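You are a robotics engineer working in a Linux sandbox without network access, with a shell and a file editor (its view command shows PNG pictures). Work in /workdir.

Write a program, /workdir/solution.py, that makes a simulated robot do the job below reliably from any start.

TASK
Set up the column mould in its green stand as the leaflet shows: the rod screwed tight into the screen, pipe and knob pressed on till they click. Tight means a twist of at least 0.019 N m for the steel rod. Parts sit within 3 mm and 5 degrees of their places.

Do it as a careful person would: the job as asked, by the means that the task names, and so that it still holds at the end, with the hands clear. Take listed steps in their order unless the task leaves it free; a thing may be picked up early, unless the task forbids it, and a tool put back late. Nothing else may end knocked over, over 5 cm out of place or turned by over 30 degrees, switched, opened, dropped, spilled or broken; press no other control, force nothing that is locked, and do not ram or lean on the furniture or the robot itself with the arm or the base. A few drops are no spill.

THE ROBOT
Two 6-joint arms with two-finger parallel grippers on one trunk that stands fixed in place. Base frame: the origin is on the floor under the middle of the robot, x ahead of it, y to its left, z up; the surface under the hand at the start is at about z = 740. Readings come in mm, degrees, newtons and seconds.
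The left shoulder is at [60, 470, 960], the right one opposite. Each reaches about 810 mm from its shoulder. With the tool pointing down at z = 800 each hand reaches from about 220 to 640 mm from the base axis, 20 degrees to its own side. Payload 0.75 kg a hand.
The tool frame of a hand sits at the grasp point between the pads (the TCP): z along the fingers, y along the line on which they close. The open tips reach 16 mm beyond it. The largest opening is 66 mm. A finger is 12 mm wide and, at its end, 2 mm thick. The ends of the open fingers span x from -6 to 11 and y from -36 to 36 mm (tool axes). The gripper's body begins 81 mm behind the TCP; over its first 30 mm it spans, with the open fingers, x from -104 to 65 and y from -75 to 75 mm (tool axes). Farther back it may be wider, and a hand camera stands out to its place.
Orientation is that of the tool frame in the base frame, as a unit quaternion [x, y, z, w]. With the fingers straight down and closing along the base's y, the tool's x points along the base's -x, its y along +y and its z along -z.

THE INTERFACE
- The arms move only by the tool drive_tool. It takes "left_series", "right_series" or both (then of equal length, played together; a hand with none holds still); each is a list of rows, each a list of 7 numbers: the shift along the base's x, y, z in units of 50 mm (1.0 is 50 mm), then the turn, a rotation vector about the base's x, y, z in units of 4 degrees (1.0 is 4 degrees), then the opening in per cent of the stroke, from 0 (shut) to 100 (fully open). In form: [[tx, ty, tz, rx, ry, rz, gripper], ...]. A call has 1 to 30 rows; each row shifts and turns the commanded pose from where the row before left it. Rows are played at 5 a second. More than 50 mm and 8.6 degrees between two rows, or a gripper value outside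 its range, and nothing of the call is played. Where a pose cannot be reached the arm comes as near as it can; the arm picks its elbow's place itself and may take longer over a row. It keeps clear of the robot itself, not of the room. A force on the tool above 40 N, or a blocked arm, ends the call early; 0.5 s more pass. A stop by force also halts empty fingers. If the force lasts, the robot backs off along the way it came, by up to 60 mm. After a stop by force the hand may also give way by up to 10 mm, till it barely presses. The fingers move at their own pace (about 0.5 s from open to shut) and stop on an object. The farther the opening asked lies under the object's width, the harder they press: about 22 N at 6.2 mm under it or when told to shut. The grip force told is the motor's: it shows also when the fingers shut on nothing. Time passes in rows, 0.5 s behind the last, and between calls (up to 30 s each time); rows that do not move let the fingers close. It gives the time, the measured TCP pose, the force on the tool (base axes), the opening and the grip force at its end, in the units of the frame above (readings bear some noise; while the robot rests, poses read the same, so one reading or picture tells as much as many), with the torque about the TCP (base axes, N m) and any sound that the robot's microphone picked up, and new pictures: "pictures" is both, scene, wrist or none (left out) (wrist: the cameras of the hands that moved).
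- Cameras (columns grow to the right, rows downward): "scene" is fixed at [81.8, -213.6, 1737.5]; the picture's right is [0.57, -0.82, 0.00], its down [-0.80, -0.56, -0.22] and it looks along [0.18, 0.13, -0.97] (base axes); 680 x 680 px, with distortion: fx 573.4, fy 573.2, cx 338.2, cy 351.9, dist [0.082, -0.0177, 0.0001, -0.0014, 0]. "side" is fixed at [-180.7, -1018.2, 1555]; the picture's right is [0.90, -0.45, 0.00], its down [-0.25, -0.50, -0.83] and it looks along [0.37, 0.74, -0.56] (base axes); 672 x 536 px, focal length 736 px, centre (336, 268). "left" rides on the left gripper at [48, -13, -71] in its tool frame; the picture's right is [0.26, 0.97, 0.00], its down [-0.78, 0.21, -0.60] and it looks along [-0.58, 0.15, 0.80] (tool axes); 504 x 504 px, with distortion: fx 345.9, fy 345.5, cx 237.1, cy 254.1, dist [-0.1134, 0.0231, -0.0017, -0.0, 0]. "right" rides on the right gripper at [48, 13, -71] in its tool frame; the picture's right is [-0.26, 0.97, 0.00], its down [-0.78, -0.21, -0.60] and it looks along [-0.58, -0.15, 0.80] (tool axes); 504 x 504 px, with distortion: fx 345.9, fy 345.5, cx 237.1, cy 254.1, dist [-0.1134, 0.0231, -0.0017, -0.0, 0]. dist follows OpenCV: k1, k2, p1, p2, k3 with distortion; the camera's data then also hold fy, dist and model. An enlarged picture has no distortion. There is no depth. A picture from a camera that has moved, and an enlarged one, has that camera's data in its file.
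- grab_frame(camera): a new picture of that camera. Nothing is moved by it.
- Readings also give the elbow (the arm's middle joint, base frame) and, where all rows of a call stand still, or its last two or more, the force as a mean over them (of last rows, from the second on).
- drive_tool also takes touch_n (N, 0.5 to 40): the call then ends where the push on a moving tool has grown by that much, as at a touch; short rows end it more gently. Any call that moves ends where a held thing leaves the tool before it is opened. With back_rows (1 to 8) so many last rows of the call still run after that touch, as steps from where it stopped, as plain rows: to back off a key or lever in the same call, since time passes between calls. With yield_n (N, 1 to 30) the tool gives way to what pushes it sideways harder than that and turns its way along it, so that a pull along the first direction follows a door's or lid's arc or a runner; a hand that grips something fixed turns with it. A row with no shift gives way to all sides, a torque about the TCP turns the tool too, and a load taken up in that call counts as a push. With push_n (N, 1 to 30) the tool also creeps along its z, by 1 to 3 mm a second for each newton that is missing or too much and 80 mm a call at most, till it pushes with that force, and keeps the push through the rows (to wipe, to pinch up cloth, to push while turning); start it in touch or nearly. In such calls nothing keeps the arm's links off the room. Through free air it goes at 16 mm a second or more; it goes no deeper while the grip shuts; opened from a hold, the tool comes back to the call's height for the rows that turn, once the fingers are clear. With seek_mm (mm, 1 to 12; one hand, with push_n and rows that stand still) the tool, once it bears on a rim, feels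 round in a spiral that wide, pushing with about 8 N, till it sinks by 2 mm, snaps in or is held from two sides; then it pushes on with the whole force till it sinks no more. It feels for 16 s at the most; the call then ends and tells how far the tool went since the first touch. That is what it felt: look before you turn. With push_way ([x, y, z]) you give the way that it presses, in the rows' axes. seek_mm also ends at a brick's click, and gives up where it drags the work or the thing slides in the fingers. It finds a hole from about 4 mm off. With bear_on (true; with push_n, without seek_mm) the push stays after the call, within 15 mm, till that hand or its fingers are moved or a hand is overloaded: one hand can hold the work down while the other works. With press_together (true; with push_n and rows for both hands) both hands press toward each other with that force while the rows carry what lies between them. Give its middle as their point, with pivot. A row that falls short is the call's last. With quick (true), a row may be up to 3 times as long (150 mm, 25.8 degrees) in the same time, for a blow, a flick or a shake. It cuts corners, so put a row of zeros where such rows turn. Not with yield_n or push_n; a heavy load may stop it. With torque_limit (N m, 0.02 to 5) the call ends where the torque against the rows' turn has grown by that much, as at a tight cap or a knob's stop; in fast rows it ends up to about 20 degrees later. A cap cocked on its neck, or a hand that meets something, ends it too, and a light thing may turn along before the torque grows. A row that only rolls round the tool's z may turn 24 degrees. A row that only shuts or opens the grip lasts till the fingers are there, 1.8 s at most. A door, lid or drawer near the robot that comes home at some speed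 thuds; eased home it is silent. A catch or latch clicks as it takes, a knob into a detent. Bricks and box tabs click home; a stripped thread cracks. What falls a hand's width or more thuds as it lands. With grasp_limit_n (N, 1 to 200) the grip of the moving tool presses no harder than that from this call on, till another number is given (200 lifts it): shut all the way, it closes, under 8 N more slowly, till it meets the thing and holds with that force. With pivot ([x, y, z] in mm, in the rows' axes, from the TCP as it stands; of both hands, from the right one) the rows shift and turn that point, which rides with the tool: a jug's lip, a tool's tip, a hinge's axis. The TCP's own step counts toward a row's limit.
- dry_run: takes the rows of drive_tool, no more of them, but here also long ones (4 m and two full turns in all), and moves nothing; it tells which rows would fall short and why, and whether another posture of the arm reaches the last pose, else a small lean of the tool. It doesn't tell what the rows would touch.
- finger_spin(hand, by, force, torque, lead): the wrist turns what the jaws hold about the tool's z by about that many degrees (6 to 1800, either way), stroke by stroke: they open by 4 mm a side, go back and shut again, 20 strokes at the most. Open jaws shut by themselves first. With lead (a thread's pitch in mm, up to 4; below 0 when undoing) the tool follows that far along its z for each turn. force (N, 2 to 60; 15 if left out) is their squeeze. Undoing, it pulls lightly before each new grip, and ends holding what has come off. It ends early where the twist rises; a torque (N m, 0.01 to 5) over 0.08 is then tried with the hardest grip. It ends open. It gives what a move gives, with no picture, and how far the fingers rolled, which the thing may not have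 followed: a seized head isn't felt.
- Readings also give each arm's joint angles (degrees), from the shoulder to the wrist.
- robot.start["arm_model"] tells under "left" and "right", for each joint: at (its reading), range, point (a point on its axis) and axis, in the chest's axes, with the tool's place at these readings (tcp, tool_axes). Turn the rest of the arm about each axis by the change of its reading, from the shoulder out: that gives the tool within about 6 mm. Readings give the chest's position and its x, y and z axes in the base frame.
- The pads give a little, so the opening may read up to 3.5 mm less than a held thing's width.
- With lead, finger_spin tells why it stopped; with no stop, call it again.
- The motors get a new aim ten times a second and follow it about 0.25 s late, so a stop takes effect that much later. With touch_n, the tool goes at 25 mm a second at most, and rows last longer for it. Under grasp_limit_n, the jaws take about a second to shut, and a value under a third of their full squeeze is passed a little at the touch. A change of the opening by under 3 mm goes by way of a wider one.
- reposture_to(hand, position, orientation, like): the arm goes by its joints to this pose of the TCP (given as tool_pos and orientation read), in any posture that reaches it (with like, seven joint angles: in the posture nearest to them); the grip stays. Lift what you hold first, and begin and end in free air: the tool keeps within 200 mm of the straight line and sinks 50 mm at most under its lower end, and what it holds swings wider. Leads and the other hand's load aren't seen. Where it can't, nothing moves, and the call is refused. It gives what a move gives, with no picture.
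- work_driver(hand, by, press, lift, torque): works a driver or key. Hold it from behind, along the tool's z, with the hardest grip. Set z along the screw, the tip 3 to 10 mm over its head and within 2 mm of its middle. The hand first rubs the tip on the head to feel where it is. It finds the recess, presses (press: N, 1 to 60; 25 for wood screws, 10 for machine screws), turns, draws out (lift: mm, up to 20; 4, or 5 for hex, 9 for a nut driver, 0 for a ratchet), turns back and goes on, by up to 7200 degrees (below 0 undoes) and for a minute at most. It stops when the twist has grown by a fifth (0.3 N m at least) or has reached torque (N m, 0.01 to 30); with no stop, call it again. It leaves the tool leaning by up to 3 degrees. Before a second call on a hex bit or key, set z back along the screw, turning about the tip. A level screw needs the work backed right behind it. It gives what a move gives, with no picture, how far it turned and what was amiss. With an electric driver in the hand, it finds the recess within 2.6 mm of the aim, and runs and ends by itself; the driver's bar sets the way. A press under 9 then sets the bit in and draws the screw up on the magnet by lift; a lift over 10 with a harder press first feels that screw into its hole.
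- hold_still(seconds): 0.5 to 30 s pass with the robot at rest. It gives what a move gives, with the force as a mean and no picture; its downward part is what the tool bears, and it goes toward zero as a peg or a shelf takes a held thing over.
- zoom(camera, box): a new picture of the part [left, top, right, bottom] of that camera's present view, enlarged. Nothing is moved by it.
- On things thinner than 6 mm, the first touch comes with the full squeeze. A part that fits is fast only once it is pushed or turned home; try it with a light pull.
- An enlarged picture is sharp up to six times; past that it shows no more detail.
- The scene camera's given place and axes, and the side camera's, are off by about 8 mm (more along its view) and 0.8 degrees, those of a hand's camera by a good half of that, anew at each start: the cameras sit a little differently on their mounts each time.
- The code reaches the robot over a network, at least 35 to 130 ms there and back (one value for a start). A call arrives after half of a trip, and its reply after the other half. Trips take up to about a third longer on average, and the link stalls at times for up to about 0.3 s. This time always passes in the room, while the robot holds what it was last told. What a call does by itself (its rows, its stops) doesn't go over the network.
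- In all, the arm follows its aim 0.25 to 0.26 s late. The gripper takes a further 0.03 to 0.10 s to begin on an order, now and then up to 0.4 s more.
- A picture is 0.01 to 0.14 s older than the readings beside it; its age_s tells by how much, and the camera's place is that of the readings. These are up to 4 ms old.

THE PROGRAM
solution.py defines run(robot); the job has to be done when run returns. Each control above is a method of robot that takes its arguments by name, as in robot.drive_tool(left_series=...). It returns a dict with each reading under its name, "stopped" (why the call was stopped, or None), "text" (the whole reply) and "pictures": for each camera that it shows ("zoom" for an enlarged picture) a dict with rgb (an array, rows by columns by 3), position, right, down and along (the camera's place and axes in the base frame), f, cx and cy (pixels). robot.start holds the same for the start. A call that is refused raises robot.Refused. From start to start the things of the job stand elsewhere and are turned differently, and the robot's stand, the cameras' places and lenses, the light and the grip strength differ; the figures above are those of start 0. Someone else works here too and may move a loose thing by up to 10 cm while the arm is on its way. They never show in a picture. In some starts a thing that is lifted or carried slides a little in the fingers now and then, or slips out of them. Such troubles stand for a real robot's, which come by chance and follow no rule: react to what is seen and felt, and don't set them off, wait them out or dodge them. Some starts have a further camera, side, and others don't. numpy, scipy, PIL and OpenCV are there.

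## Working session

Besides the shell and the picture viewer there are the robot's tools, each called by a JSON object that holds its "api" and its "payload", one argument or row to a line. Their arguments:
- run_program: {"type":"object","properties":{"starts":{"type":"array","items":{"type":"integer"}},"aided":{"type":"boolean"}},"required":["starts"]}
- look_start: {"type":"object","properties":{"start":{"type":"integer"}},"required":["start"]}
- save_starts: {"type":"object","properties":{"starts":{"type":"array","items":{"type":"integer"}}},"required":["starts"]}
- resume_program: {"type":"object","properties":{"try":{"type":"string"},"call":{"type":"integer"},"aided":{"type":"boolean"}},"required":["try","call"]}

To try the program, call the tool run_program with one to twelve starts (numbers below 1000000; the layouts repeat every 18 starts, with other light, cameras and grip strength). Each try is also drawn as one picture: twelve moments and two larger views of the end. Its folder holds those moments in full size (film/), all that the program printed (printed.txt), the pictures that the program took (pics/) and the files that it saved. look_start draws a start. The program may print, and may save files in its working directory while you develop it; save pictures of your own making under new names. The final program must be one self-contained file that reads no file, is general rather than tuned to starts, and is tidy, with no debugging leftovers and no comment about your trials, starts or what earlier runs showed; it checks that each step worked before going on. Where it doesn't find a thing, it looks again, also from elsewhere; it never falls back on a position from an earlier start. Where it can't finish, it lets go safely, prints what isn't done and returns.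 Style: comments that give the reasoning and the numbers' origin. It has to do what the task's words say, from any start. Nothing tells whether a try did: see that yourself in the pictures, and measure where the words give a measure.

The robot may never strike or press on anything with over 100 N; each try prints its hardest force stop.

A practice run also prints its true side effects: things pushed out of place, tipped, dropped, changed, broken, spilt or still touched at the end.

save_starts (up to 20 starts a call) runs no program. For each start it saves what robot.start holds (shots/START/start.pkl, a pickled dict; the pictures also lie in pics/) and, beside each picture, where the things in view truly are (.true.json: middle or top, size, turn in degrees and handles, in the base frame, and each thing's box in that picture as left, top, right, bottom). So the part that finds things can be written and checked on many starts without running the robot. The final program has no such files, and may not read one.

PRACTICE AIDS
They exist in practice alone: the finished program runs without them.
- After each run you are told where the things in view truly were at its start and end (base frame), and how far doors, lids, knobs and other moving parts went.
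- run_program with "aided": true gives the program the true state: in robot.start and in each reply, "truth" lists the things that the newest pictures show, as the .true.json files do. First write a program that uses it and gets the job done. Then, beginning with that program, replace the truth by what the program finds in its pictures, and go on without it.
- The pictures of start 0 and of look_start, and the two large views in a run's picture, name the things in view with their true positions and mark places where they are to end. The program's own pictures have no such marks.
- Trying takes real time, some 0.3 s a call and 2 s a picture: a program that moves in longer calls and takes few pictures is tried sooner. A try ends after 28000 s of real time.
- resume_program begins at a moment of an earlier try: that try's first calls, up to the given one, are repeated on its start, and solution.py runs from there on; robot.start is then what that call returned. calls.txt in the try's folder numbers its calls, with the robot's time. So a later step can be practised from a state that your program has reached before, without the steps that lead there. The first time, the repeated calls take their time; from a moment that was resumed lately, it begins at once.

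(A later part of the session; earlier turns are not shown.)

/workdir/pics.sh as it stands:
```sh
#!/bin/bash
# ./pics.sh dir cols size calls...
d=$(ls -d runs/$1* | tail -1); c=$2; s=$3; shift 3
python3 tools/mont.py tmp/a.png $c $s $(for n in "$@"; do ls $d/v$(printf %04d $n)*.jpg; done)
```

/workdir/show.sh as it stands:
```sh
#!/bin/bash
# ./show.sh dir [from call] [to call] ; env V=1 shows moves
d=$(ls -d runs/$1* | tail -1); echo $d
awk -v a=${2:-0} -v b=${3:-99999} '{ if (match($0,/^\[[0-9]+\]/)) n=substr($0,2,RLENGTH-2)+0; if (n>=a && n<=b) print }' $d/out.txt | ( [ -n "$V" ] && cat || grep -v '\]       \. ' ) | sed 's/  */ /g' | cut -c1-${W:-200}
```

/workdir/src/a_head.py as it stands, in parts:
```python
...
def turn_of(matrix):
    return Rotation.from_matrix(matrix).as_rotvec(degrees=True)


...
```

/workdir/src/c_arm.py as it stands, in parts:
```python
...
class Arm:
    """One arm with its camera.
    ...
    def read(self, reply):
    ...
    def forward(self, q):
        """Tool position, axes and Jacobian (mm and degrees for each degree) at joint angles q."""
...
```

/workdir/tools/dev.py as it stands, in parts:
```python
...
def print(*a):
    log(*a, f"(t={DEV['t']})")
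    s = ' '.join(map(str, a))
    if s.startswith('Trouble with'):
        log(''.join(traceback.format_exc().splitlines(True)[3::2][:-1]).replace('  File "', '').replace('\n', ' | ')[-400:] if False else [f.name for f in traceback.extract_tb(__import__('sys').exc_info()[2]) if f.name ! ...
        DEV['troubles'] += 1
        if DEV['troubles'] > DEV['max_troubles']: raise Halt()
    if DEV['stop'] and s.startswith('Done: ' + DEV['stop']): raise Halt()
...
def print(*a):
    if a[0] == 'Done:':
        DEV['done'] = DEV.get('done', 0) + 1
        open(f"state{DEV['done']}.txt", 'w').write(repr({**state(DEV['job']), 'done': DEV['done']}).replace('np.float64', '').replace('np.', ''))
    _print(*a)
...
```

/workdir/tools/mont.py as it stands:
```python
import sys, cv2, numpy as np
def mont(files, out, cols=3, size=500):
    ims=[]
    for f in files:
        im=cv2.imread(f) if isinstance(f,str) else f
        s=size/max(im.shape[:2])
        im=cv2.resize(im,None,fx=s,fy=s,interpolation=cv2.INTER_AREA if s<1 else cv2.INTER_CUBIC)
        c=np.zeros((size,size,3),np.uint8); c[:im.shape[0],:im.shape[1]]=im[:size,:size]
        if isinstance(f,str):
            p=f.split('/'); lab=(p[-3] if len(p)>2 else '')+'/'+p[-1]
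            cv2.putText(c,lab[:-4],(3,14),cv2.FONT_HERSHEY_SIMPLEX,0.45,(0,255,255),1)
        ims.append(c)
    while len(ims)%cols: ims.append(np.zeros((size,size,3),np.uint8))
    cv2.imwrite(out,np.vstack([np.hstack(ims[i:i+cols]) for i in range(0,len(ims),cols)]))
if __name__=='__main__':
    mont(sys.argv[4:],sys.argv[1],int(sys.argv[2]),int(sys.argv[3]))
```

```bash
cd /workdir; sed -i 's|^d=$(ls -d runs/$1\* . tail -1)|d=runs/$1; [ -d $d ] \|\| d=$(ls -d runs/$1* \| tail -1)|' show.sh pics.sh; cat show.sh | head -4; W=230 ./show.sh 035_start6 0 112;  V=1 W=170 ./show.sh 035_start1 296 327
```

```text
#!/bin/bash
# ./show.sh dir [from call] [to call] ; env V=1 shows moves
d=runs/$1; [ -d $d ] || d=$(ls -d runs/$1* | tail -1); echo $d
awk -v a=${2:-0} -v b=${3:-99999} '{ if (match($0,/^\[[0-9]+\]/)) n=substr($0,2,RLENGTH-2)+0; if (n>=a && n<=b) print }' $d/out.txt | ( [ -n "$V" ] && cat || grep -v '\]       \. ' ) | sed 's/  */ /g' | cut -c1-${W:-200}
runs/035_start6
[8] survey holder bias [0. 0.] {'holder': [7, -8], 'stand': [2, -9], 'cup': [7, -10], 'screen': [6, -10], 'pipe': [2, -12], 'guide': [9, -8], 'collar': [2, -12], 'knob': [6, -8], 'rod': [7, -8]}
[9] calibrate left True [ 49.3 -12.7 -70.5]
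[10] calibrate right True [ 46.7 12.7 -71.9]
[10] plan stand [595.5 -64. ]->[595.5 -64. ] right cost 4.7 lean 40 yaws 0 -15
[15] fit mould to stand [595.5 -65.2 729.5] tilt [2.6 0.8] q 0.84 n 163 moved [ -0. -1.2 -10.5] | stand [594.0, -55.0] z740.0 t0 y-89.0
[15] skew right [ 0.8 -2.6 0. ]
[20] survey stand bias [0. 0.] {'holder': [569, -233], 'stand': [2, -9], 'cup': [7, -10], 'screen': [6, -10], 'pipe': [2, -12], 'guide': [9, -8], 'collar': [2, -12], 'knob': [6, -8], 'rod': [7, -8]}
[20] Done: finding the stand (t=33.1)
[21] survey stand bias [4.1 0.1] {'holder': [573, -233], 'stand': [6, -9], 'cup': [11, -10], 'screen': [11, -9], 'pipe': [6, -12], 'guide': [13, -7], 'collar': [6, -11], 'knob': [11, -7], 'rod': [11, -8]}
[21] plan collar [464.1 57.6]->[464.1 57.6] left cost 1.1 lean 25 yaws 15 15
[26] fit collar [457.5 74.1 736.5] tilt [2.4 2.2] q 0.99 n 165 moved [ 4.7 -4.2 -3.5] | collar [458.0, 69.0] z740.0 t0 y126.0
[26] skew left [ 2.2 -2.4 0. ]
[28] fit collar [461.8 74. 738.8] tilt [ 0.1 -0.1] q 0.86 n 226 moved [-0.6 -4.6 0.7] | collar [458.0, 69.0] z740.0 t0 y126.0
[35] feed collar to 32: 31.1 miss [0.2 2.7] push 0.3 | collar [452.0, 56.0] z724.0 t69 y131.0
[36] grip left 0 -> 4.9
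[36] Trouble with bringing the stand within reach: the fingers missed the collar (t=57.1)
[36] ['run', 'draw_stand', 'pick', 'grasp', 'pinch']
[38] grip left 17 -> 16.6
[41] grip right 66 -> 66.1
[46] survey stand bias [4.1 0.1] {'holder': [573, -233], 'stand': [6, -9], 'cup': [11, -10], 'screen': [11, -9], 'pipe': [6, -12], 'guide': [13, -7], 'collar': [7, -12], 'knob': [11, -7], 'rod': [11, -8]}
[46] plan collar [466.6 47.6]->[466.6 47.6] left cost 1.2 lean 25 yaws 0 0
[51] fit collar [464.2 67.1 738.3] tilt [ 0.8 -0.3] q 0.98 n 166 moved [ 4.6 -4.5 -1.7] | collar [460.0, 60.0] z740.0 t0 y117.0
[51] skew left [ 2. -3.3 0. ]
[53] fit collar [463.5 62.6 739.7] tilt [-0.2 0. ] q 0.90 n 229 moved [-2.3 -4. 0.7] | collar [460.0, 60.0] z740.0 t0 y117.0
[60] feed collar to 32: 30.5 miss [ 0. -0.4] push -0.0 | collar [460.0, 60.0] z740.0 t0 y117.0
[61] grip left 0 -> 56.0
[63] fit collar [460. 63.2 762.5] tilt [ 0.3 -0.3] q 0.99 n 166 moved [-1.1 -0.4 0.1] | collar [457.0, 60.0] z762.0 t1 y116.0
[63] load collar pinch [-0.7 -0.1 0.3] h 30.0 axis [-24.9 0.3] w 56.0
[67] fit collar [399.7 261.8 763.9] tilt [ 0.4 -0.7] q 1.00 n 166 moved [-0. 0.1 -0.1] | collar [397.0, 262.0] z762.0 t1 y70.0
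[67] load collar pinch [-0.8 -0.1 0.4] h 30.2 axis [-25. 0.3] w 56.0
[79] feed collar to -30: 1.9 miss [ 4.2 -2.3] push 4.1 | collar [400.0, 259.0] z740.0 t1 y70.0
[81] grip left 66 -> 66.0
[86] plan stand [599.6 -63.9]->[419.1 -54.9] right cost 3.5 lean 35 yaws 0 -45
[92] fit mould to stand [597.8 -62.8 733.4] tilt [ 0.2 -0. ] q 0.82 n 173 moved [-1.8 1. -6.6] | stand [594.0, -55.0] z740.0 t0 y-89.0
[92] skew right [ 0.8 -2.8 0. ]
[94] fit stand [598.4 -62.9 733.7] tilt [-0.3 0.2] q 0.98 n 130 moved [ 0.2 -0.1 0.2] | stand [594.0, -55.0] z740.0 t0 y-89.0
[103] feed stand to 21: 22.0 miss [1.7 2.4] push 4.1 | stand [594.0, -55.0] z740.0 t0 y-89.0
[104] grip right 0 -> 9.1
[108] grip right 34 -> 34.2
[112] fit mould to stand [439.8 -64.1 737.3] tilt [-1.9 1.3] q 0.88 n 177 moved [20.7 -9.2 -2.7] | stand [425.0, -47.0] z740.0 t0 y-88.0
[112] skew right [ 2.1 -0.9 -0. ]
[112] Done: bringing the stand within reach (t=161.4)
runs/035_start1
[296] . rod miss [-0.9 -0.7] h 165.4 tilt 0.1 push 0.2 F [1.7 2.5 7.3] Tz -0.05 w 34.1 | rod [402.0, -166.0] z756.0 t0 y-64.0
[297] . rod miss [-0.4 -0.3] h 161.2 tilt 0.1 push -1.6 F [2.1 3.6 5.5] Tz 0.01 w 34.1 | rod [402.0, -166.0] z756.0 t0 y-64.0
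[298] . rod miss [0.7 0. ] h 156.7 tilt 0.1 push -0.9 F [1.2 2.7 5.8] Tz -0.02 w 34.1 | rod [402.0, -166.0] z756.0 t0 y-64.0
[299] . rod miss [ 0.2 -0.2] h 155.2 tilt 0.1 push -0.6 F [2.2 1.9 6.2] Tz -0.03 w 34.1 | rod [402.0, -166.0] z756.0 t0 y-64.0
[299] feed rod to 155: 155.2 miss [ 0.2 -0.2] push -0.6 | rod [402.0, -166.0] z756.0 t0 y-64.0
[300] grip right 0 -> 6.7
[301] . move right [ 401.8 -163.4 963.8] err [-0.5 -1.7 -6.2] 0.6 F [ -0.1 -0.8 -10. ]
[302] fit rod [ 402.9 -161.7 797.4] tilt [ 0. -0.4] q 0.99 n 173 moved [-1.1 1.3 -0.2] | rod [401.0, -167.0] z800.0 t1 y-63.0
[302] load rod pinch [ 0.6 0.4 -0.2] h 155.0 axis [-18.3 0.1] w 6.7
[302] viewpoint [-13. -21.4 0. ] doubt 1.25
[303] . move right [ 401.9 -163.6 996.7] err [ 0.1 -0.2 -7.1] 0.9 F [-1. -0.2 -9.3]
[304] . move right [322.3 -34.9 997.9] err [-1. 1.3 -5.9] 0.9 F [ -6.8 -13.5 -5.8]
[305] . move right [323.3 -34.9 967.8] err [-0. 1.3 -3.6] 0.5 F [1. 2.8 5.9]
[306] fit rod [324.2 -35.2 801.3] tilt [0. 0.4] q 1.00 n 104 moved [-0.1 -0.1 -0.1] | rod [323.0, -41.0] z805.0 t1 y-46.0
[306] load rod pinch [ 0.7 0.4 -0.2] h 155.1 axis [-18.4 0.1] w 6.7
[306] fit mould to screen [333.2 -11.2 740.8] tilt [-0.5 -2.6] q 0.72 n 158 moved [-4.1 2.8 0.8] | stand [331.0, -16.0] z740.0 t0 y166.0
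[306] fit mould to screen [333.4 -10.8 740.2] tilt [-0.5 -2.6] q 0.75 n 157 moved [-3.9 -5.8 0.2] | stand [331.0, -16.0] z740.0 t0 y166.0
[306] skew right [-1.4 2. -0. ]
[307] fit rod [322.5 -42.9 802.2] tilt [0.4 2.8] q 0.98 n 171 moved [-0.2 -0. 0.6] | rod [323.0, -42.0] z804.0 t1 y-46.0
[307] load rod pinch [-0.3 0.2 0.1] h 154.4 axis [-18.1 0.1] w 6.7
[307] fit mould to screen [332.1 -20.7 738.5] tilt [-0.2 0.3] q 0.55 n 242 moved [ 0.7 0.6 -0.7] | stand [331.0, -16.0] z740.0 t0 y166.0
[307] Trouble with the rod in the screen: the mould to screen is not seen where it should be (t=389.4)
[307] ['run', 'start_rod', 'tries', 'aim', 'measure']
[308] . move left [ 320.5 469.8 1043.7] err [-0.3 -0.6 2.4] 0.6 F [4.3 0.2 0.6]
[309] grip left 66 -> 65.6
[310] . move right [323.3 -35.8 981.1] err [ 0. -0.9 -4.5] 0.7 F [-1. -1.3 -8.2]
[310] viewpoint [-48.6 17. 0. ] doubt 9.29
[311] . move right [ 361.2 -143.8 981.3] err [3.3 0.3 2.4] 0.7 F [10.4 12.1 1.7]
[312] . move right [ 357. -143.6 977. ] err [-0.9 0.5 -1.9] 0.4 F [10.5 11.5 1.5]
[313] fit rod [ 358.2 -142.5 810.4] tilt [ 0.1 -0.2] q 0.95 n 105 moved [ 0.2 0.4 -0.8] | rod [357.0, -145.0] z813.0 t3 y-64.0
[313] load rod pinch [ 0.8 0.4 -0.3] h 155.2 axis [-18.4 -0.1] w 6.7
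[313] fit holder [ 404.5 -171.2 735.3] tilt [0.1 1.8] q 0.92 n 52 moved [-5.2 -1. -4.7] | holder [401.0, -167.0] z740.0 t0 y-64.0
[313] skew right [0.5 1.9 0. ]
[314] . rod miss [-27.6 12.9] h 63.7 tilt 2.2 push -3.1 F [-9.6 -9. -4.8] Tz 0.02 w 6.7 | rod [375.0, -158.0] z817.0 t3 y-64.0
[315] . rod miss [-12.9 5.3] h 61.3 tilt 1.3 push -3.0 F [-10.8 -9.2 -5.2] Tz 0.01 w 6.7 | rod [390.0, -164.0] z814.0 t2 y-64.0
[316] . rod miss [-6.6 1.1] h 56.8 tilt 0.6 push -2.6 F [-11.2 -8.9 -4.6] Tz 0.04 w 6.7 | rod [396.0, -167.0] z810.0 t2 y-64.0
[317] . rod miss [-4.3 -0.1] h 53.4 tilt 0.6 push -4.2 F [-10.5 -8.5 -5.9] Tz 0.01 w 6.7 | rod [399.0, -168.0] z807.0 t2 y-64.0
[318] . rod miss [-3.5 -0.1] h 49.6 tilt 0.6 push -1.1 F [-8.7 -6.9 -1. ] Tz -0.01 w 6.7 | rod [401.0, -168.0] z803.0 t2 y-64.0
[319] . rod miss [1. 0.9] h 48.7 tilt 0.4 push -1.4 F [-4.2 -3.2 1.6] Tz 0.0 w 6.7 | rod [404.0, -167.0] z802.0 t2 y-64.0
[320] . rod miss [2.6 1.1] h 46.2 tilt 0.4 push -1.9 F [-1.2 -1.3 2.7] Tz 0.0 w 6.7 | rod [405.0, -167.0] z799.0 t2 y-64.0
[321] . rod miss [ 1. -0.2] h 43.0 tilt 0.1 push -2.5 F [3. 1.5 4.5] Tz -0.04 w 6.7 | rod [404.0, -168.0] z796.0 t1 y-64.0
[322] . rod miss [0. 1.] h 41.0 tilt 0.1 push -0.9 F [3. 1.1 6.1] Tz -0.01 w 6.7 | rod [403.0, -167.0] z794.0 t1 y-64.0
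[323] . rod miss [-0.9 -0.4] h 36.3 tilt 0.4 push -0.3 F [0.5 0.3 5.7] Tz 0.02 w 6.7 | rod [403.0, -167.0] z789.0 t1 y-64.0
[324] . rod miss [-0.8 0.1] h 32.8 tilt 0.4 push -1.2 F [1.9 2.3 5.7] Tz -0.05 w 6.7 | rod [403.0, -167.0] z786.0 t1 y-64.0
[325] . rod miss [0.2 1.1] h 29.8 tilt 0.2 push -0.3 F [4.8 4.5 8.3] Tz -0.05 w 6.7 | rod [403.0, -167.0] z783.0 t1 y-64.0
[326] . rod miss [2.5 3.5] h 29.7 tilt 0.4 push 2.1 F [ 7.4 6.6 12.6] Tz -0.03 w 6.7 | rod [404.0, -166.0] z783.0 t1 y-64.0
[327] . rod miss [3.2 4.4] h 29.7 tilt 0.9 push 2.1 F [ 8.8 8.3 13.6] Tz -0.04 w 6.7 | rod [404.0, -166.0] z783.0 t1 y-64.0
[327] feed rod to -30: 29.7 miss [3.2 4.4] push 2.1 | rod [404.0, -166.0] z783.0 t1 y-64.0
[327] Trouble with the rod in the screen: the rod could not be put down (t=410.9)
[327] ['run', 'recover', 'put_down']
[327] HALT
```

View /workdir/runs/035_start6/film.png

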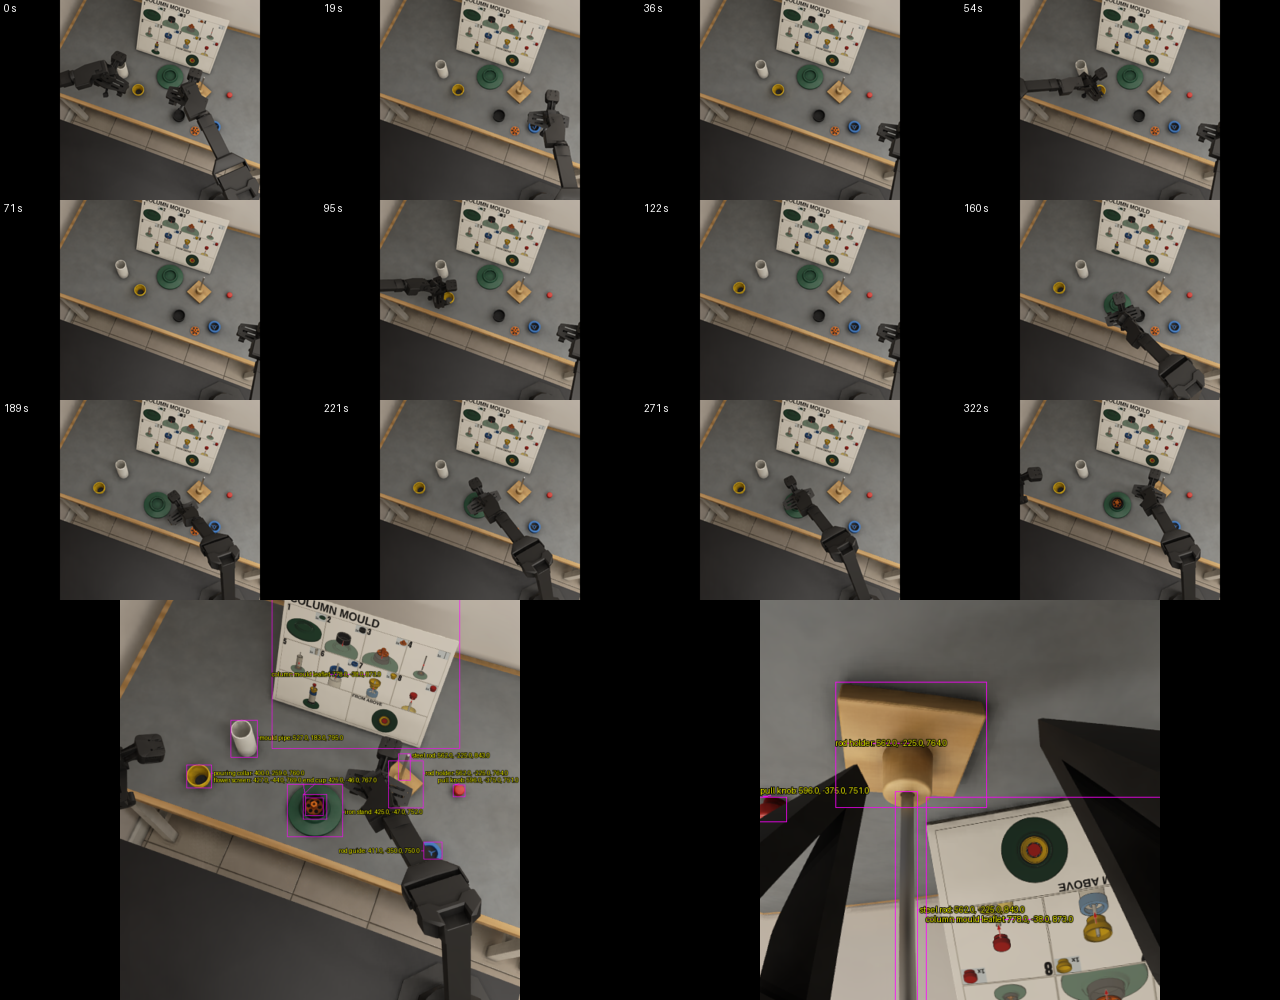

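```bash
cd /workdir; ls -lt exp old | head -70; cat runs/035_start6/printed.txt
```

```text
old:
total 20
-rw-r--r-- 1 agent agent 12158 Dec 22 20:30 b2.py
-rw-r--r-- 1 agent agent  3103 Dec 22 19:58 dev1.py
drwxr-xr-x 2 agent agent  4096 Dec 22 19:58 src1

exp:
total 108
-rw-r--r-- 1 agent agent  342 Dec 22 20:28 r2.py
-rw-r--r-- 1 agent agent  960 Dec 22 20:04 r1.py
-rw-r--r-- 1 agent agent 1071 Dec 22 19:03 k1.py
-rw-r--r-- 1 agent agent  595 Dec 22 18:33 s1.py
-rw-r--r-- 1 agent agent 1607 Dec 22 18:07 t10.py
-rw-r--r-- 1 agent agent 1245 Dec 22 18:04 t9.py
-rw-r--r-- 1 agent agent 1188 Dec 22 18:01 t8.py
-rw-r--r-- 1 agent agent  496 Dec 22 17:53 t7.py
-rw-r--r-- 1 agent agent 1470 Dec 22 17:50 t6.py
-rw-r--r-- 1 agent agent  856 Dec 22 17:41 t5.py
-rw-r--r-- 1 agent agent 1707 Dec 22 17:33 t4.py
-rw-r--r-- 1 agent agent 1651 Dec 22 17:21 t2.py
-rw-r--r-- 1 agent agent 1013 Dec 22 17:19 p4.py
-rw-r--r-- 1 agent agent 1085 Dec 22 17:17 t3.py
-rw-r--r-- 1 agent agent  289 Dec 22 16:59 p3.py
-rw-r--r-- 1 agent agent  410 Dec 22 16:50 p2.py
-rw-r--r-- 1 agent agent  821 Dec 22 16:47 p.py
-rw-r--r-- 1 agent agent 2807 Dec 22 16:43 common.py
-rw-r--r-- 1 agent agent  404 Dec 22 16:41 o.py
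-rw-r--r-- 1 agent agent 2854 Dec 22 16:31 t1.py
-rw-r--r-- 1 agent agent 1418 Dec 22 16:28 l.py
-rw-r--r-- 1 agent agent 3665 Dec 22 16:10 fing.py
-rw-r--r-- 1 agent agent 6517 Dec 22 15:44 vis0.py
-rw-r--r-- 1 agent agent 4035 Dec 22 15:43 geo.py
-rw-r--r-- 1 agent agent 1116 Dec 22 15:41 kin0.py
-rw-r--r-- 1 agent agent 1851 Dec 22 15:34 base0.py
done 3 troubles 3 calls 245 t 322.2 cpu 49
```

```bash
cd /workdir; for d in $(ls -d runs/0[0-3]* | awk -F_ '!s[$1]++'); do echo "$d $(tail -1 $d/calls.txt) :: $(ls $d | grep -v -E 'jpg|png|pkl|film|pics|calls|solution|printed' | tr '\n' ' ' | cut -c1-60)"; done; cat exp/k1.py exp/t5.py exp/t7.py
```

```text
runs/002_start0 17 2.8 s zoom :: 
runs/003_start6  :: 
runs/004_start0 93 62.4 s drive_tool :: 
runs/005_start1 22 11.7 s zoom :: 
runs/006_start16 1075 1349.8 s hold_still :: 
runs/009_start0 135 145.6 s drive_tool :: 
runs/010_start0 107 131.5 s hold_still :: 
runs/011_start0 186 197.9 s drive_tool :: 
runs/012_start15 62 88.8 s drive_tool :: 
runs/013_start15 86 123.6 s drive_tool :: 
runs/014_start15 110 148.1 s zoom :: 
runs/015_start15 163 126.1 s drive_tool :: 
runs/016_start15 163 159.5 s drive_tool :: 
runs/017_start15 127 288.4 s zoom :: 
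runs/018_start15 276 283.5 s drive_tool :: 
runs/019_start15 109 140.5 s zoom :: 
runs/020_start15 115 148.9 s drive_tool :: 
runs/021_start15 18 80.5 s hold_still :: 
runs/022_start15 33 87.5 s drive_tool :: 
runs/023_start15 190 285.1 s drive_tool :: 
runs/024_start15 312 460.2 s drive_tool :: 
runs/025_start15 383 581.6 s hold_still :: 
runs/026_start15 355 505.9 s zoom :: 
runs/027_start15 367 530.1 s zoom :: 
runs/028_start15 391 554.1 s drive_tool :: 
runs/029_start15 411 580.5 s zoom :: 
runs/030_start15 565 734.6 s drive_tool :: 
runs/031_start0 6 7.0 s grab_frame :: 
runs/032_start1 27 40.7 s drive_tool :: out.txt 
runs/033_start6 42 75.4 s grab_frame :: out.txt state1.txt 
runs/034_start6 81 120.8 s grab_frame :: out.txt state1.txt state2.txt 
runs/035_start1 327 410.9 s drive_tool :: out.txt state1.txt state2.txt state3.txt state4.txt 
def run(robot):
    robot = Spy(robot); B = Bench(robot); DEV['verbose'] = False
    for a in (B.left, B.right):
        a.calibrate(); a.follow([(np.r_[a.pos[:2], max(a.pos[2], 1040)], a.rot), (a.shoulder + [260, 0, 80], downward(0))], 32)
    T = truth(robot.grab_frame(camera='scene')); B.things = {n: tbody(T, n) for n in SECTIONS if n in T}
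    out = ''
    for arm, name, lean in ((B.left, 'collar', 25), (B.right, 'guide', 0)):
        b = B.things[name]; rot = downward(heading(b.foot - arm.shoulder), lean); back = level(heading(b.foot - arm.shoulder)) * (45 if lean else 15)
        B.travel(arm, b.at(230) - back, rot)
        for h in (170, 120, 70):
            arm.move(b.at(h) - back, rot, 10); v = arm.look()
            g, q = fit(v, B.refind(name), slack=25, height=15, tilt=6); g, q = fit(arm.look_closely(g), g, slack=4, tilt=5)
            out += f"{arm.side[0]} h{h} off {np.round(g.at(20) - B.refind(name).at(20), 1)} tilt {np.degrees(g.axis[:2]).round(1)} q{q:.2f} lead {arm.lead[1]:.2f}\n"
        B.park(arm)
    open('out.txt', 'w').write(out)
def run(robot):
    robot, B, L, R = setup(robot, CAL, (66, 24))
    rng = np.random.default_rng(0)
    for arm, p, yaw, lean in ((R, [420, -120, 990], 150, 0), (R, [420, -120, 990], 0, 0), (L, [420, 100, 880], 0, 20)):
        p = np.array(p, float)
        if arm is L: B.park(R)
        rot = downward(heading(p - arm.shoulder) + yaw, lean)
        B.travel(arm, p, rot)
        print(arm.side, yaw, lean, 'q', arm.q, 'first', arm.pos - p)
        for k in range(5):
            t = p + rng.uniform(-5, 5, 3); s = ''
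            for it in range(4):
                arm.move(t, rot, 3)
                s += f" | {np.round(arm.pos - t, 1)} {norm(turn_of(arm.rot @ rot.T)[:2]):.1f} L{arm.lead[1]:.1f}"
            print(s)
        a = arm.pos.copy(); arm.read(robot.hold_still(seconds=10)); print('after 10 s', arm.pos - a, arm.lead)
    print('.' * 3000)
def run(robot):
    robot, B, L, R = setup(robot, CAL, (0, 24)); arm = L
    arm.load = Body('pipe', np.array([56.95, -0.08, 96.5]), unit([-0.52, 0, -0.85]))
    for f in (3, 6, 9, 12, 15, 18, 22, 26):
        r = robot.drive_tool(left_series=[[0, 0, 0, 0, 0, 0, 0]] * 12, push_n=f, push_way=[0, 0, -1], pictures='wrist'); arm.read(r)
        ashow(arm, f'push {f} {arm.push():.1f}'); tt(robot, 'pipe', 'rod', 'screen', 'cup')
        if r['stopped']: break
    inhand(arm)
    print('.' * 3000)tail: cannot open 'runs/003_start6/calls.txt' for reading: No such file or directory
```

```bash
cd /workdir; for r in 009_start0 010_start0 011_start0 015_start15 016_start15 018_start15; do echo "== $r"; awk '/^def run\(robot\)/{n=NR} {l[NR]=$0} END{for(i=n;i<=NR;i++) print l[i]}' runs/$r/solution.py | cut -c1-170 | head -32; done
```

```text
== 009_start0
def run(robot):
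    robot = Spy(robot); T = truth(robot.start)
    R, L = Arm(robot, 'right'), Arm(robot, 'left')
    print(R.calibrate(), R.camera_place, L.calibrate(), L.camera_place)
    L.move(np.array([330, 500, 1060.]), downward(0))
    st = tbody(T, 'stand'); yaw = heading(st.foot - R.shoulder)
    R.move(st.at(260), downward(yaw)); R.move(st.at(140), downward(yaw)); print(R.calibrate(), R.camera_place)
    for y in (0, 30, 60, 90, 60, 30, 0, -30, -60, -90, 0):
        R.move(st.at(140), downward(yaw + y)); ashow(R, y); b, q = fit(R.look(), st, slack=15)
    rng = np.random.default_rng(0)
    for i in range(10):
        p = st.at(100) + rng.normal(0, 10 if i < 5 else 2, 3); rot = downward(yaw); pt = np.array([0, 0, 100.])
        R.move(p, rot); e = [R.pos + R.rot @ pt - p - rot @ pt]
        for k in range(6):
            n = DEV['calls']; R.trim(p, rot, pt, 0.4, 1)
            if n == DEV['calls']: break
            e.append(R.pos + R.rot @ pt - p - rot @ pt)
        print(*[x.round(1) for x in e], turn_of(R.rot @ rot.T)); b, q = fit(R.look(), b)
    rot = swing(UP, b.axis) @ downward(yaw + 90)
    p = b.at(60) + 33 * rot[:, 1]
    R.grip = 30; R.move(p, rot); R.trim(p, rot); b, q = fit(R.look(), b, slack=8)
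    p = b.at(32) + 33 * rot[:, 1] - 3 * rot[:, 0]
    R.move(p, rot, 8); R.trim(p, rot); b, q = fit(R.look(), b); ashow(R)
    R.set_grip(0); ashow(R)
    for i in range(5):
        R.move(p + UP * 10 * (i + 1), rot, 5, free=False); ashow(R); tshow(robot.last, 'stand')
    R.look()
    R.move(p, rot, 5, free=False)
    for i in range(6):
        R.move(p - level(yaw) * 20 * (i + 1), rot, 5, free=False); ashow(R); tshow(robot.last, 'stand')
    R.move(R.pos, rot, free=False); R.set_grip(30); R.move(R.pos + UP * 150); tshow(robot.last, 'stand')
== 010_start0
def run(robot):
    robot = Spy(robot); T = truth(robot.start)
    R, L = Arm(robot, 'right'), Arm(robot, 'left')
    L.move(np.array([330, 500, 1060.]), downward(0))
    st = tbody(T, 'stand'); yaw = heading(st.foot - R.shoulder)
    R.move(st.at(260), downward(yaw)); R.move(st.at(120), downward(yaw))
    q0 = R.aim.copy(); log = []
    for d in np.r_[np.arange(0, 2, .1), np.arange(2, 0, -.1), np.arange(0, 1.2, .1)]:
        R.drive([q0 + d * np.array([1, 0, -1, 1, 1, 1])]); a = R.q.copy(); ra = R.reply
        R.read(robot.hold_still(seconds=1.0))
        log.append((d, a - q0, R.q - q0, np.array(R.reply['right_joint angles'])[JOINTS] - q0, R.reply['right_ft_force'], R.reply['right_torque']))
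    pickle.dump(log, open('log.pkl', 'wb'))
== 011_start0
def run(robot):
    robot = Spy(robot); T = truth(robot.start)
    R, L = Arm(robot, 'right'), Arm(robot, 'left')
    R.calibrate(), L.calibrate()
    L.move(np.array([330, 500, 1060.]), downward(0))
    st = tbody(T, 'stand'); yaw = heading(st.foot - R.shoulder)
    R.move(st.at(260), downward(yaw)); R.move(st.at(140), downward(yaw))
    for var in range(3):
      rng = np.random.default_rng(0); GAIN[0] = (0.9, 0.6, 0.8)[var]; print('variant', var)
      for i in range(8):
        p = st.at(130) + rng.normal(0, 10 if i < 4 else 2, 3); rot = downward(yaw); pt = np.array([0, 0, 100.])
        R.move(p, rot); e = [R.pos + R.rot @ pt - p - rot @ pt]
        for k in range(8):
            if norm(e[-1] * [1, 1, .3]) < 0.5: break
            if var < 2: R.trim(p, rot, pt, 0.01, 1)
            else:
                cp, cr, _ = R.forward(R.aim); R.drive([R.solve(cp - 0.8 * e[-1], cr, R.aim)] * 2); R.sag = R.aim - R.q - R.lead
            e.append(R.pos + R.rot @ pt - p - rot @ pt)
        print(norm(np.array(e)[:, :2]).round(1), np.array(e)[:, 2].round(1))
    b, q = fit(R.look(), tbody(truth(robot.last), 'stand'), slack=15)
    R.move(b.at(60), downward(yaw + 90)); st = tbody(truth(robot.last), 'stand'); R.move(st.at(100))
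    b, q = fit(R.look(), st, slack=15); yaw = heading(st.foot - R.shoulder)
    rot = swing(UP, b.axis) @ downward(yaw + 90)
    p = b.at(60) + 33 * rot[:, 1]
    R.grip = 30; R.move(p, rot); R.trim(p, rot, within=1); b, q = fit(R.look(), b, slack=8)
    p = b.at(32) + 33 * rot[:, 1] - 3 * rot[:, 0]
    R.move(p, rot, 8); R.trim(p, rot, within=1); b, q = fit(R.look(), b); ashow(R)
    R.set_grip(0); ashow(R)
    for i in range(3):
        R.move(p + UP * 15 * (i + 1), rot, 5, free=False); ashow(R); tshow(robot.last, 'stand')
    R.look()
    R.move(p, rot, 5, free=False)
== 015_start15
def run(robot):
    robot = Spy(robot); B = Bench(robot); R = B.right
    R.move(np.array([400, -150, 1000.]), downward(43)); 
    log = []
    def rec(tag):
        r = R.reply; J = R.forward(R.q)[2]
        tau = np.degrees(J[:3]).T @ np.array(r['right_ft_force']) / 1000 + J[3:].T @ np.array(r['right_torque'])
        log.append((tag, R.aim.copy(), R.q.copy(), tau, R.pos.copy(), R.rot.copy(), np.array(r['right_joint angles'])[JOINTS], r['right_orientation']))
    for i in range(5): R.drive([R.aim]); rec(0)
    d = np.array([1, 0, 1, 1, 1, 1]) * 0.05
    for s in (1, -1, -1, 1):
        for i in range(18): R.drive([R.aim + s * d]); rec(1)
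    for i in range(5): R.drive([R.aim]); rec(0)
    for way in (-UP * 2, level(43) * 0.4, -level(43) * 0.4, level(133) * 0.4):
        for i in range(20):
            p, r, _ = R.forward(R.aim); R.drive([R.solve(p + way, r, R.aim)]); rec(2)
    pickle.dump(log, open('log.pkl', 'wb'))
== 016_start15
def run(robot):
    robot = Spy(robot); B = Bench(robot); R = B.right
    R.move(np.array([400, -150, 1000.]), downward(43)); 
    log = []
    def rec(tag):
        r = R.reply; J = R.forward(R.q)[2]
        tau = np.degrees(J[:3]).T @ np.array(r['right_ft_force']) / 1000 + J[3:].T @ np.array(r['right_torque'])
        log.append((tag, R.aim.copy(), R.q.copy(), tau, R.pos.copy(), R.rot.copy(), np.array(r['right_joint angles'])[JOINTS], r['right_orientation']))
    def go(a): R.drive([a + [0, 0, 0, 0, 0, 3], a])
    for i in range(5): go(R.aim); rec(0)
    d = np.array([1, 0, 1, 1, 1, 1]) * 0.05
    for s in (1, -1, -1, 1):
        for i in range(18): go(R.aim + s * d); rec(1)
    for i in range(5): go(R.aim); rec(0)
    for way in (-UP * 2, level(43) * 0.4, -level(43) * 0.4, level(133) * 0.4):
        for i in range(20):
            p, r, _ = R.forward(R.aim); go(R.solve(p + way, r, R.aim)); rec(2)
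    pickle.dump(log, open('log.pkl', 'wb'))
== 018_start15
def run(robot):
    robot, B, L, R = setup(robot, CAL, (66, 0)); B.things.pop('rod', None)
    R.load = Body('rod', np.array([2, -.2, 166.]), -UP); inhand(R)
    sc = Body('screen', np.array([362, -28, 756.]), UP); rot = downward(heading(sc.foot - R.shoulder))
    peek(B, L, sc.at(22), 230, 55); v = L.look(); stl, q = fit(v, Body('stand', sc.at(-18), UP), [], slack=30)
    R.move(sc.at(70) - rot @ R.load.foot, rot)
    R.move(sc.at(50) - rot @ R.load.foot - 14 * rot[:, 0], rot, 8)
    cup = Body('cup', sc.at(-4), UP)
    v = inhand(R, [cup]); sc, q = fit(v, sc, [cup, R.from_tool(R.load)], slack=10)
    v = R.look_closely(cup); cup, q = fit(v, Body('cup', sc.at(-4), sc.axis), [sc, R.from_tool(R.load)], slack=6); sc, q = fit(v, sc, [cup, R.from_tool(R.load)])
    p, rot = over(R, sc, 36); R.move(p, rot, 5)
    DEV['verbose'] = False; R.feed(R.load.foot, sc, 10, 4, rot=rot); tt(robot, 'rod', 'screen')
    v = R.look_closely(cup); sc, q = fit(v, sc, [cup, R.from_tool(R.load)]);  print('   off', sc.offset(R.from_tool(R.load).foot))
    save(L.look_closely(Body('screen', stl.at(28), UP)), 'side')
    def roll(to):
        a = R.aim.copy(); a[5] = to; return R.drive([a])
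    def st():
        r = R.reply; T = truth(robot.last); print('roll', R.q[5].round(1), 'lag', (R.aim - R.q)[5].round(2), R.pos, r['right_ft_force'], r['right_torque'], R.width, *[(n,
    for i in range(6):
        for to in ((160,) if i == 0 else (0, 160) if i < 3 else (-80, 0, 80, 160)):
            roll(to); st()
        save(L.look_closely(Body('screen', stl.at(28), UP)), f'side{i}')
        p = R.pos.copy(); r0 = R.rot; R.move(p, free=False); R.set_grip(18); roll(-160); ashow(R, 'back')
        R.set_grip(0); DEV['verbose'] = False; R.feed(np.zeros(3), sc, 0, 5); st()
    print('.' * 3000)
```

```bash
cd /workdir; ls runs/015_start15 runs/016_start15 shots | head -40; python3 -c "import matplotlib; print(matplotlib.__version__)"; cat tools/off.py | head -30; cat > exp/c1.py <<'E'
import pickle, sys, numpy as np
exec(''.join(open(f'src/{n}.py').read() for n in ('a_head','b_vision','c_arm')))
np.set_printoptions(precision=2, suppress=True, linewidth=200)
class R: start = pickle.load(open('shots/15/start.pkl','rb'))
arm = Arm(R, 'right')
log = pickle.load(open(f'runs/{sys.argv[1]}/log.pkl','rb'))
for i,(tag, aim, q, tau, pos, rot, qr, quat) in enumerate(log):
    if int(sys.argv[2]) <= i < int(sys.argv[3]):
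        p, r, J = arm.forward(aim)
        print(i, tag, 'aim-q', aim - q, 'tau', tau, 'dp', pos - p, 'dr', turn_of(r.T @ rot))
E
python3 exp/c1.py 015_start15 0 45
```

```text
runs/015_start15:
calls.txt
film
film.png
log.pkl
pics
printed.txt
solution.py

runs/016_start15:
calls.txt
film
film.png
log.pkl
pics
printed.txt
solution.py

shots:
0
1
10
11
12
13
14
15
16
17
18
19
2
20
21
22
23
24
25
26
27
import glob
exec(''.join(open(f).read() for f in sorted(glob.glob('/workdir/src/[a-z]_*.py'))))
import pickle
np.set_printoptions(precision=2, suppress=True, linewidth=200)
def loadv(f):
    d = pickle.load(open(f, 'rb')); v = View.__new__(View)
    v.rgb = cv2.imdecode(d['png'], 1); v.blind = cv2.imdecode(d['blind'], 0)
    for n in ('pos', 'axes', 'f', 'centre', 'dist'): setattr(v, n, d[n])
    v.size = np.array(v.rgb.shape[1::-1]); v.smooth = cv2.GaussianBlur(v.rgb.astype(np.float32), (0, 0), 0.7)
    v.fits = [(Body(*g), [Body(*x) for x in o], a, k, Body(*b), s) for g, o, a, k, b, s in d['fits']]
    return v
def overlay(v, bodies, k=2, box=None, gamma=0.7, dots=True):
    im = cv2.resize((255 * (v.rgb[..., ::-1] / 255) ** gamma).astype(np.uint8), None, fx=k, fy=k, interpolation=cv2.INTER_CUBIC)
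    for b in bodies:
        p, t, o = visible_edges(v, b, [x for x in bodies if x is not b])
        if not len(p): continue
        px, nr = v.normals(p, t); off, st = v.edges_along(px, nr, 2)
        for a, g, ol in zip(px, (st / (1 + (off / .8) ** 2)).max(1) > 0.15, o):
            cv2.circle(im, tuple(np.rint(((a + .5) * k - .5) * 16).astype(int)), 20 if ol else 12, (255, 255, 0) if g else (255, 0, 255), -1, cv2.LINE_AA, 4)
    if box is not None: im = im[max(0,int(box[1] * k)):int(box[3] * k), max(0,int(box[0] * k)):int(box[2] * k)]
    return im
def around(v, b, m=1.3):
    px = np.clip(v.project(visible_edges(v, b, [])[0]), 0, v.size); c = (px.min(0) + px.max(0)) / 2; h = (px.max(0) - px.min(0)).max() / 2 * m
    return (*(c - h), *(c + h))
import sys; sys.path.insert(0, '/workdir/tools')
from mont import mont
0 0 aim-q [ 0.34  0.33  0.07 -1.01 -0.45  0.18] tau [ 0.37  1.38  4.61  0.11  3.04 -0.  ] dp [-1.6  -0.44  3.11] dr [-1.01  0.04  0.2 ]
1 0 aim-q [ 0.35  0.3   0.14 -1.01 -0.48  0.2 ] tau [0.55 1.19 4.11 0.16 2.75 0.01] dp [-1.4  -0.44  3.21] dr [-1.01  0.04  0.2 ]
2 0 aim-q [ 0.36  0.28  0.16 -1.01 -0.49  0.21] tau [0.32 1.   3.78 0.05 2.56 0.02] dp [-1.3  -0.44  3.21] dr [-1.01  0.04  0.2 ]
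3 0 aim-q [ 0.36  0.25  0.23 -1.01 -0.53  0.21] tau [0.26 0.71 3.33 0.03 2.33 0.03] dp [-1.2  -0.34  3.31] dr [-1.01  0.04  0.2 ]
4 0 aim-q [ 0.33  0.35  0.11 -0.96 -0.4   0.18] tau [0.2  1.26 3.31 0.04 2.05 0.04] dp [-1.3  -0.34  3.51] dr [-0.97 -0.06  0.2 ]
5 1 aim-q [ 0.39  0.34  0.19 -0.91 -0.36  0.24] tau [ 0.39 -0.37  0.86  0.13  0.99  0.04] dp [-0.53 -0.52  3.77] dr [-0.92 -0.16  0.19]
6 1 aim-q [ 0.44  0.34  0.22 -0.86 -0.3   0.29] tau [-0.24 -0.92 -0.16 -0.13  0.63 -0.  ] dp [ 0.13 -0.69  3.92] dr [-0.87 -0.26  0.19]
7 1 aim-q [ 0.48  0.13  0.4  -0.98 -0.59  0.33] tau [0.51 2.23 5.78 0.08 3.34 0.01] dp [-0.1  -0.76  3.18] dr [-0.99  0.06  0.19]
8 1 aim-q [ 0.54  0.06  0.53 -0.97 -0.66  0.39] tau [-0.27  0.37  2.35 -0.25  1.64 -0.05] dp [ 0.47 -0.93  3.33] dr [-0.98  0.07  0.18]
9 1 aim-q [ 0.56  0.07  0.58 -0.92 -0.61  0.41] tau [-0.05 -0.23  0.8  -0.1   0.76 -0.04] dp [ 0.93 -0.9   3.58] dr [-0.94 -0.03  0.18]
10 1 aim-q [ 0.56  0.05  0.63 -0.87 -0.55  0.41] tau [-0.57 -0.35  0.44 -0.36  0.54 -0.06] dp [ 1.4  -0.77  3.73] dr [-0.89 -0.13  0.18]
11 1 aim-q [ 0.49  0.05  0.58 -0.83 -0.4   0.35] tau [-0.13 -1.6  -1.49 -0.14 -0.31 -0.04] dp [ 1.37 -0.24  3.48] dr [-0.84 -0.23  0.17]
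12 1 aim-q [ 0.5   0.13  0.49 -0.93 -0.35  0.37] tau [ 0.21 -0.22  1.56 -0.03  1.15 -0.04] dp [ 1.03 -0.21  3.63] dr [-0.94 -0.27  0.17]
13 1 aim-q [ 0.49  0.15  0.49 -0.88 -0.27  0.36] tau [-0.38 -1.63 -1.55 -0.24 -0.53 -0.03] dp [ 1.3  -0.07  3.78] dr [-0.9  -0.37  0.16]
14 1 aim-q [ 0.49 -0.01  0.84 -0.76 -0.51  0.49] tau [-0.61 -1.31 -1.63 -0.36 -0.7  -0.05] dp [1.97 0.06 4.33] dr [-0.78 -0.32  0.01]
15 1 aim-q [ 0.53  0.01  0.78 -0.97 -0.39  0.55] tau [-0.11 -0.93 -0.08 -0.14  0.17  0.01] dp [1.84 0.5  4.18] dr [-0.99 -0.4   0.  ]
16 1 aim-q [ 0.53  0.04  0.76 -0.92 -0.3   0.55] tau [-0.72 -0.91 -0.48 -0.38 -0.11 -0.02] dp [2.1  0.54 4.32] dr [-0.94 -0.5   0.  ]
17 1 aim-q [ 0.56  0.1   0.66 -0.87 -0.16  0.58] tau [-0.1  -2.05 -2.32 -0.13 -0.96 -0.  ] dp [2.47 0.28 4.27] dr [-0.9 -0.6 -0. ]
18 1 aim-q [ 0.5  -0.    0.79 -0.95 -0.4   0.64] tau [ 0.09 -0.64 -0.57 -0.05 -0.39 -0.03] dp [1.74 0.62 4.11] dr [-0.97 -0.38 -0.11]
19 1 aim-q [ 0.51  0.01  0.79 -0.9  -0.32  0.64] tau [-0.26 -1.72 -2.11 -0.24 -0.85 -0.07] dp [2.11 0.66 4.26] dr [-0.93 -0.48 -0.12]
20 1 aim-q [ 0.47  0.01  0.65 -0.94 -0.29  0.61] tau [-0.23 -1.47 -1.89 -0.21 -0.82 -0.04] dp [1.48 0.7  3.5 ] dr [-0.96 -0.37 -0.12]
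21 1 aim-q [ 0.52  0.02  0.68 -0.98 -0.44  0.66] tau [-0.3   0.21  0.56 -0.23  0.15 -0.02] dp [1.35 0.24 3.74] dr [-1.   -0.26 -0.13]
22 1 aim-q [ 0.54  0.04  0.68 -0.92 -0.36  0.79] tau [-0.35 -1.56 -2.09 -0.21 -0.95 -0.05] dp [1.81 0.19 3.89] dr [-0.95 -0.36 -0.24]
23 1 aim-q [ 0.46 -0.05  0.73 -0.91 -0.56  0.71] tau [-0.38 -1.2  -1.69 -0.27 -0.8  -0.02] dp [1.05 0.24 3.44] dr [-0.93 -0.11 -0.23]
24 1 aim-q [ 0.4  -0.03  0.63 -0.96 -0.59  0.65] tau [-0.45 -0.9  -1.01 -0.34 -0.41 -0.06] dp [0.28 0.4  3.1 ] dr [-0.98 -0.01 -0.23]
25 1 aim-q [ 0.35 -0.05  0.59 -1.01 -0.63  0.59] tau [-0.1   0.15  0.9  -0.13  0.59  0.01] dp [-0.39  0.66  2.76] dr [-1.03  0.09 -0.22]
26 1 aim-q [ 0.34 -0.09  0.61 -1.1  -0.82  0.58] tau [ 0.23  1.15  3.47 -0.02  1.96  0.02] dp [-1.06  0.52  2.61] dr [-1.12  0.3  -0.22]
27 1 aim-q [ 0.28 -0.    0.42 -1.07 -0.6   0.52] tau [ 0.03 -1.07 -1.15  0.14 -0.14  0.03] dp [-1.33  0.78  2.27] dr [-1.08  0.19 -0.22]
28 1 aim-q [ 0.24 -0.02  0.36 -1.12 -0.62  0.38] tau [ 0.07 -0.93 -1.18  0.15 -0.22  0.06] dp [-1.9   0.94  1.82] dr [-1.13  0.29 -0.11]
29 1 aim-q [ 0.32 -0.09  0.42 -1.17 -0.71  0.46] tau [0.39 0.36 1.79 0.25 1.29 0.05] dp [-1.56  0.5   1.58] dr [-1.17  0.39 -0.1 ]
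30 1 aim-q [ 0.25 -0.12  0.42 -1.11 -0.82  0.38] tau [-0.06  0.78  1.92  0.06  1.16  0.08] dp [-2.13  0.56  1.33] dr [-1.12  0.53 -0.1 ]
31 1 aim-q [ 0.22 -0.06  0.29 -1.12 -0.76  0.35] tau [0.53 0.38 1.82 0.29 1.54 0.06] dp [-2.5   0.53  1.18] dr [-1.12  0.53 -0.09]
32 1 aim-q [ 0.23  0.    0.17 -1.12 -0.69  0.36] tau [0.26 1.05 3.83 0.18 2.72 0.03] dp [-2.67  0.29  1.03] dr [-1.13  0.52 -0.09]
33 1 aim-q [ 0.2  -0.03  0.18 -1.17 -0.77  0.33] tau [-0.08  0.63  2.49  0.    1.86  0.07] dp [-3.13  0.46  0.88] dr [-1.17  0.62 -0.09]
34 1 aim-q [ 0.25 -0.09  0.27 -1.22 -0.9   0.38] tau [0.3  1.9  4.58 0.19 2.82 0.06] dp [-3.    0.23  0.83] dr [-1.22  0.72 -0.08]
35 1 aim-q [ 0.26 -0.09  0.23 -1.12 -0.9   0.38] tau [0.33 1.1  3.38 0.16 2.34 0.05] dp [-2.77 -0.2   0.58] dr [-1.12  0.76 -0.08]
36 1 aim-q [ 0.3  -0.16  0.61 -1.18 -1.06  0.42] tau [0.04 0.95 3.27 0.11 2.28 0.07] dp [-2.03  0.37  2.03] dr [-1.19  0.6  -0.07]
37 1 aim-q [ 0.26 -0.18  0.61 -1.19 -1.02  0.37] tau [ 0.26 -0.11  0.8   0.23  0.95  0.03] dp [-2.2   0.74  1.78] dr [-1.2   0.6  -0.07]
38 1 aim-q [ 0.27 -0.12  0.5  -1.2  -0.97  0.28] tau [0.33 0.93 3.54 0.22 2.59 0.02] dp [-2.37  0.51  1.72] dr [-1.21  0.59  0.04]
39 1 aim-q [ 0.24 -0.15  0.5  -1.25 -1.04  0.24] tau [0.3  0.48 1.94 0.23 1.58 0.05] dp [-2.83  0.68  1.47] dr [-1.25  0.69  0.04]
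40 1 aim-q [ 0.28 -0.14  0.45 -1.3  -1.1   0.29] tau [0.22 1.56 4.25 0.16 2.8  0.04] dp [-3.    0.26  1.31] dr [-1.3   0.79  0.05]
41 1 aim-q [ 0.25 -0.15  0.4  -0.9  -0.95  0.24] tau [0.22 0.42 1.41 0.19 1.21 0.02] dp [-1.96 -0.37  0.96] dr [-0.91  0.7   0.05]
42 1 aim-q [ 0.19 -0.11  0.32 -0.91 -0.9   0.18] tau [0.26 1.66 4.26 0.16 2.82 0.01] dp [-2.43 -0.09  0.8 ] dr [-0.91  0.69  0.06]
43 1 aim-q [ 0.19 -0.21  0.42 -0.96 -1.    0.18] tau [0.24 1.64 3.99 0.2  2.54 0.07] dp [-2.49  0.08  0.55] dr [-0.96  0.79  0.06]
44 1 aim-q [ 0.35 -0.16  0.34 -0.99 -0.71  0.3 ] tau [ 0.01 -0.1   0.52 -0.06  0.76  0.03] dp [-1.16 -0.34  0.49] dr [-0.99  0.53  0.11]Traceback (most recent call last):
  File "<string>", line 1, in <module>
    import matplotlib; print(matplotlib.__version__)
    ^^^^^^^^^^^^^^^^^
ModuleNotFoundError: No module named 'matplotlib'
```

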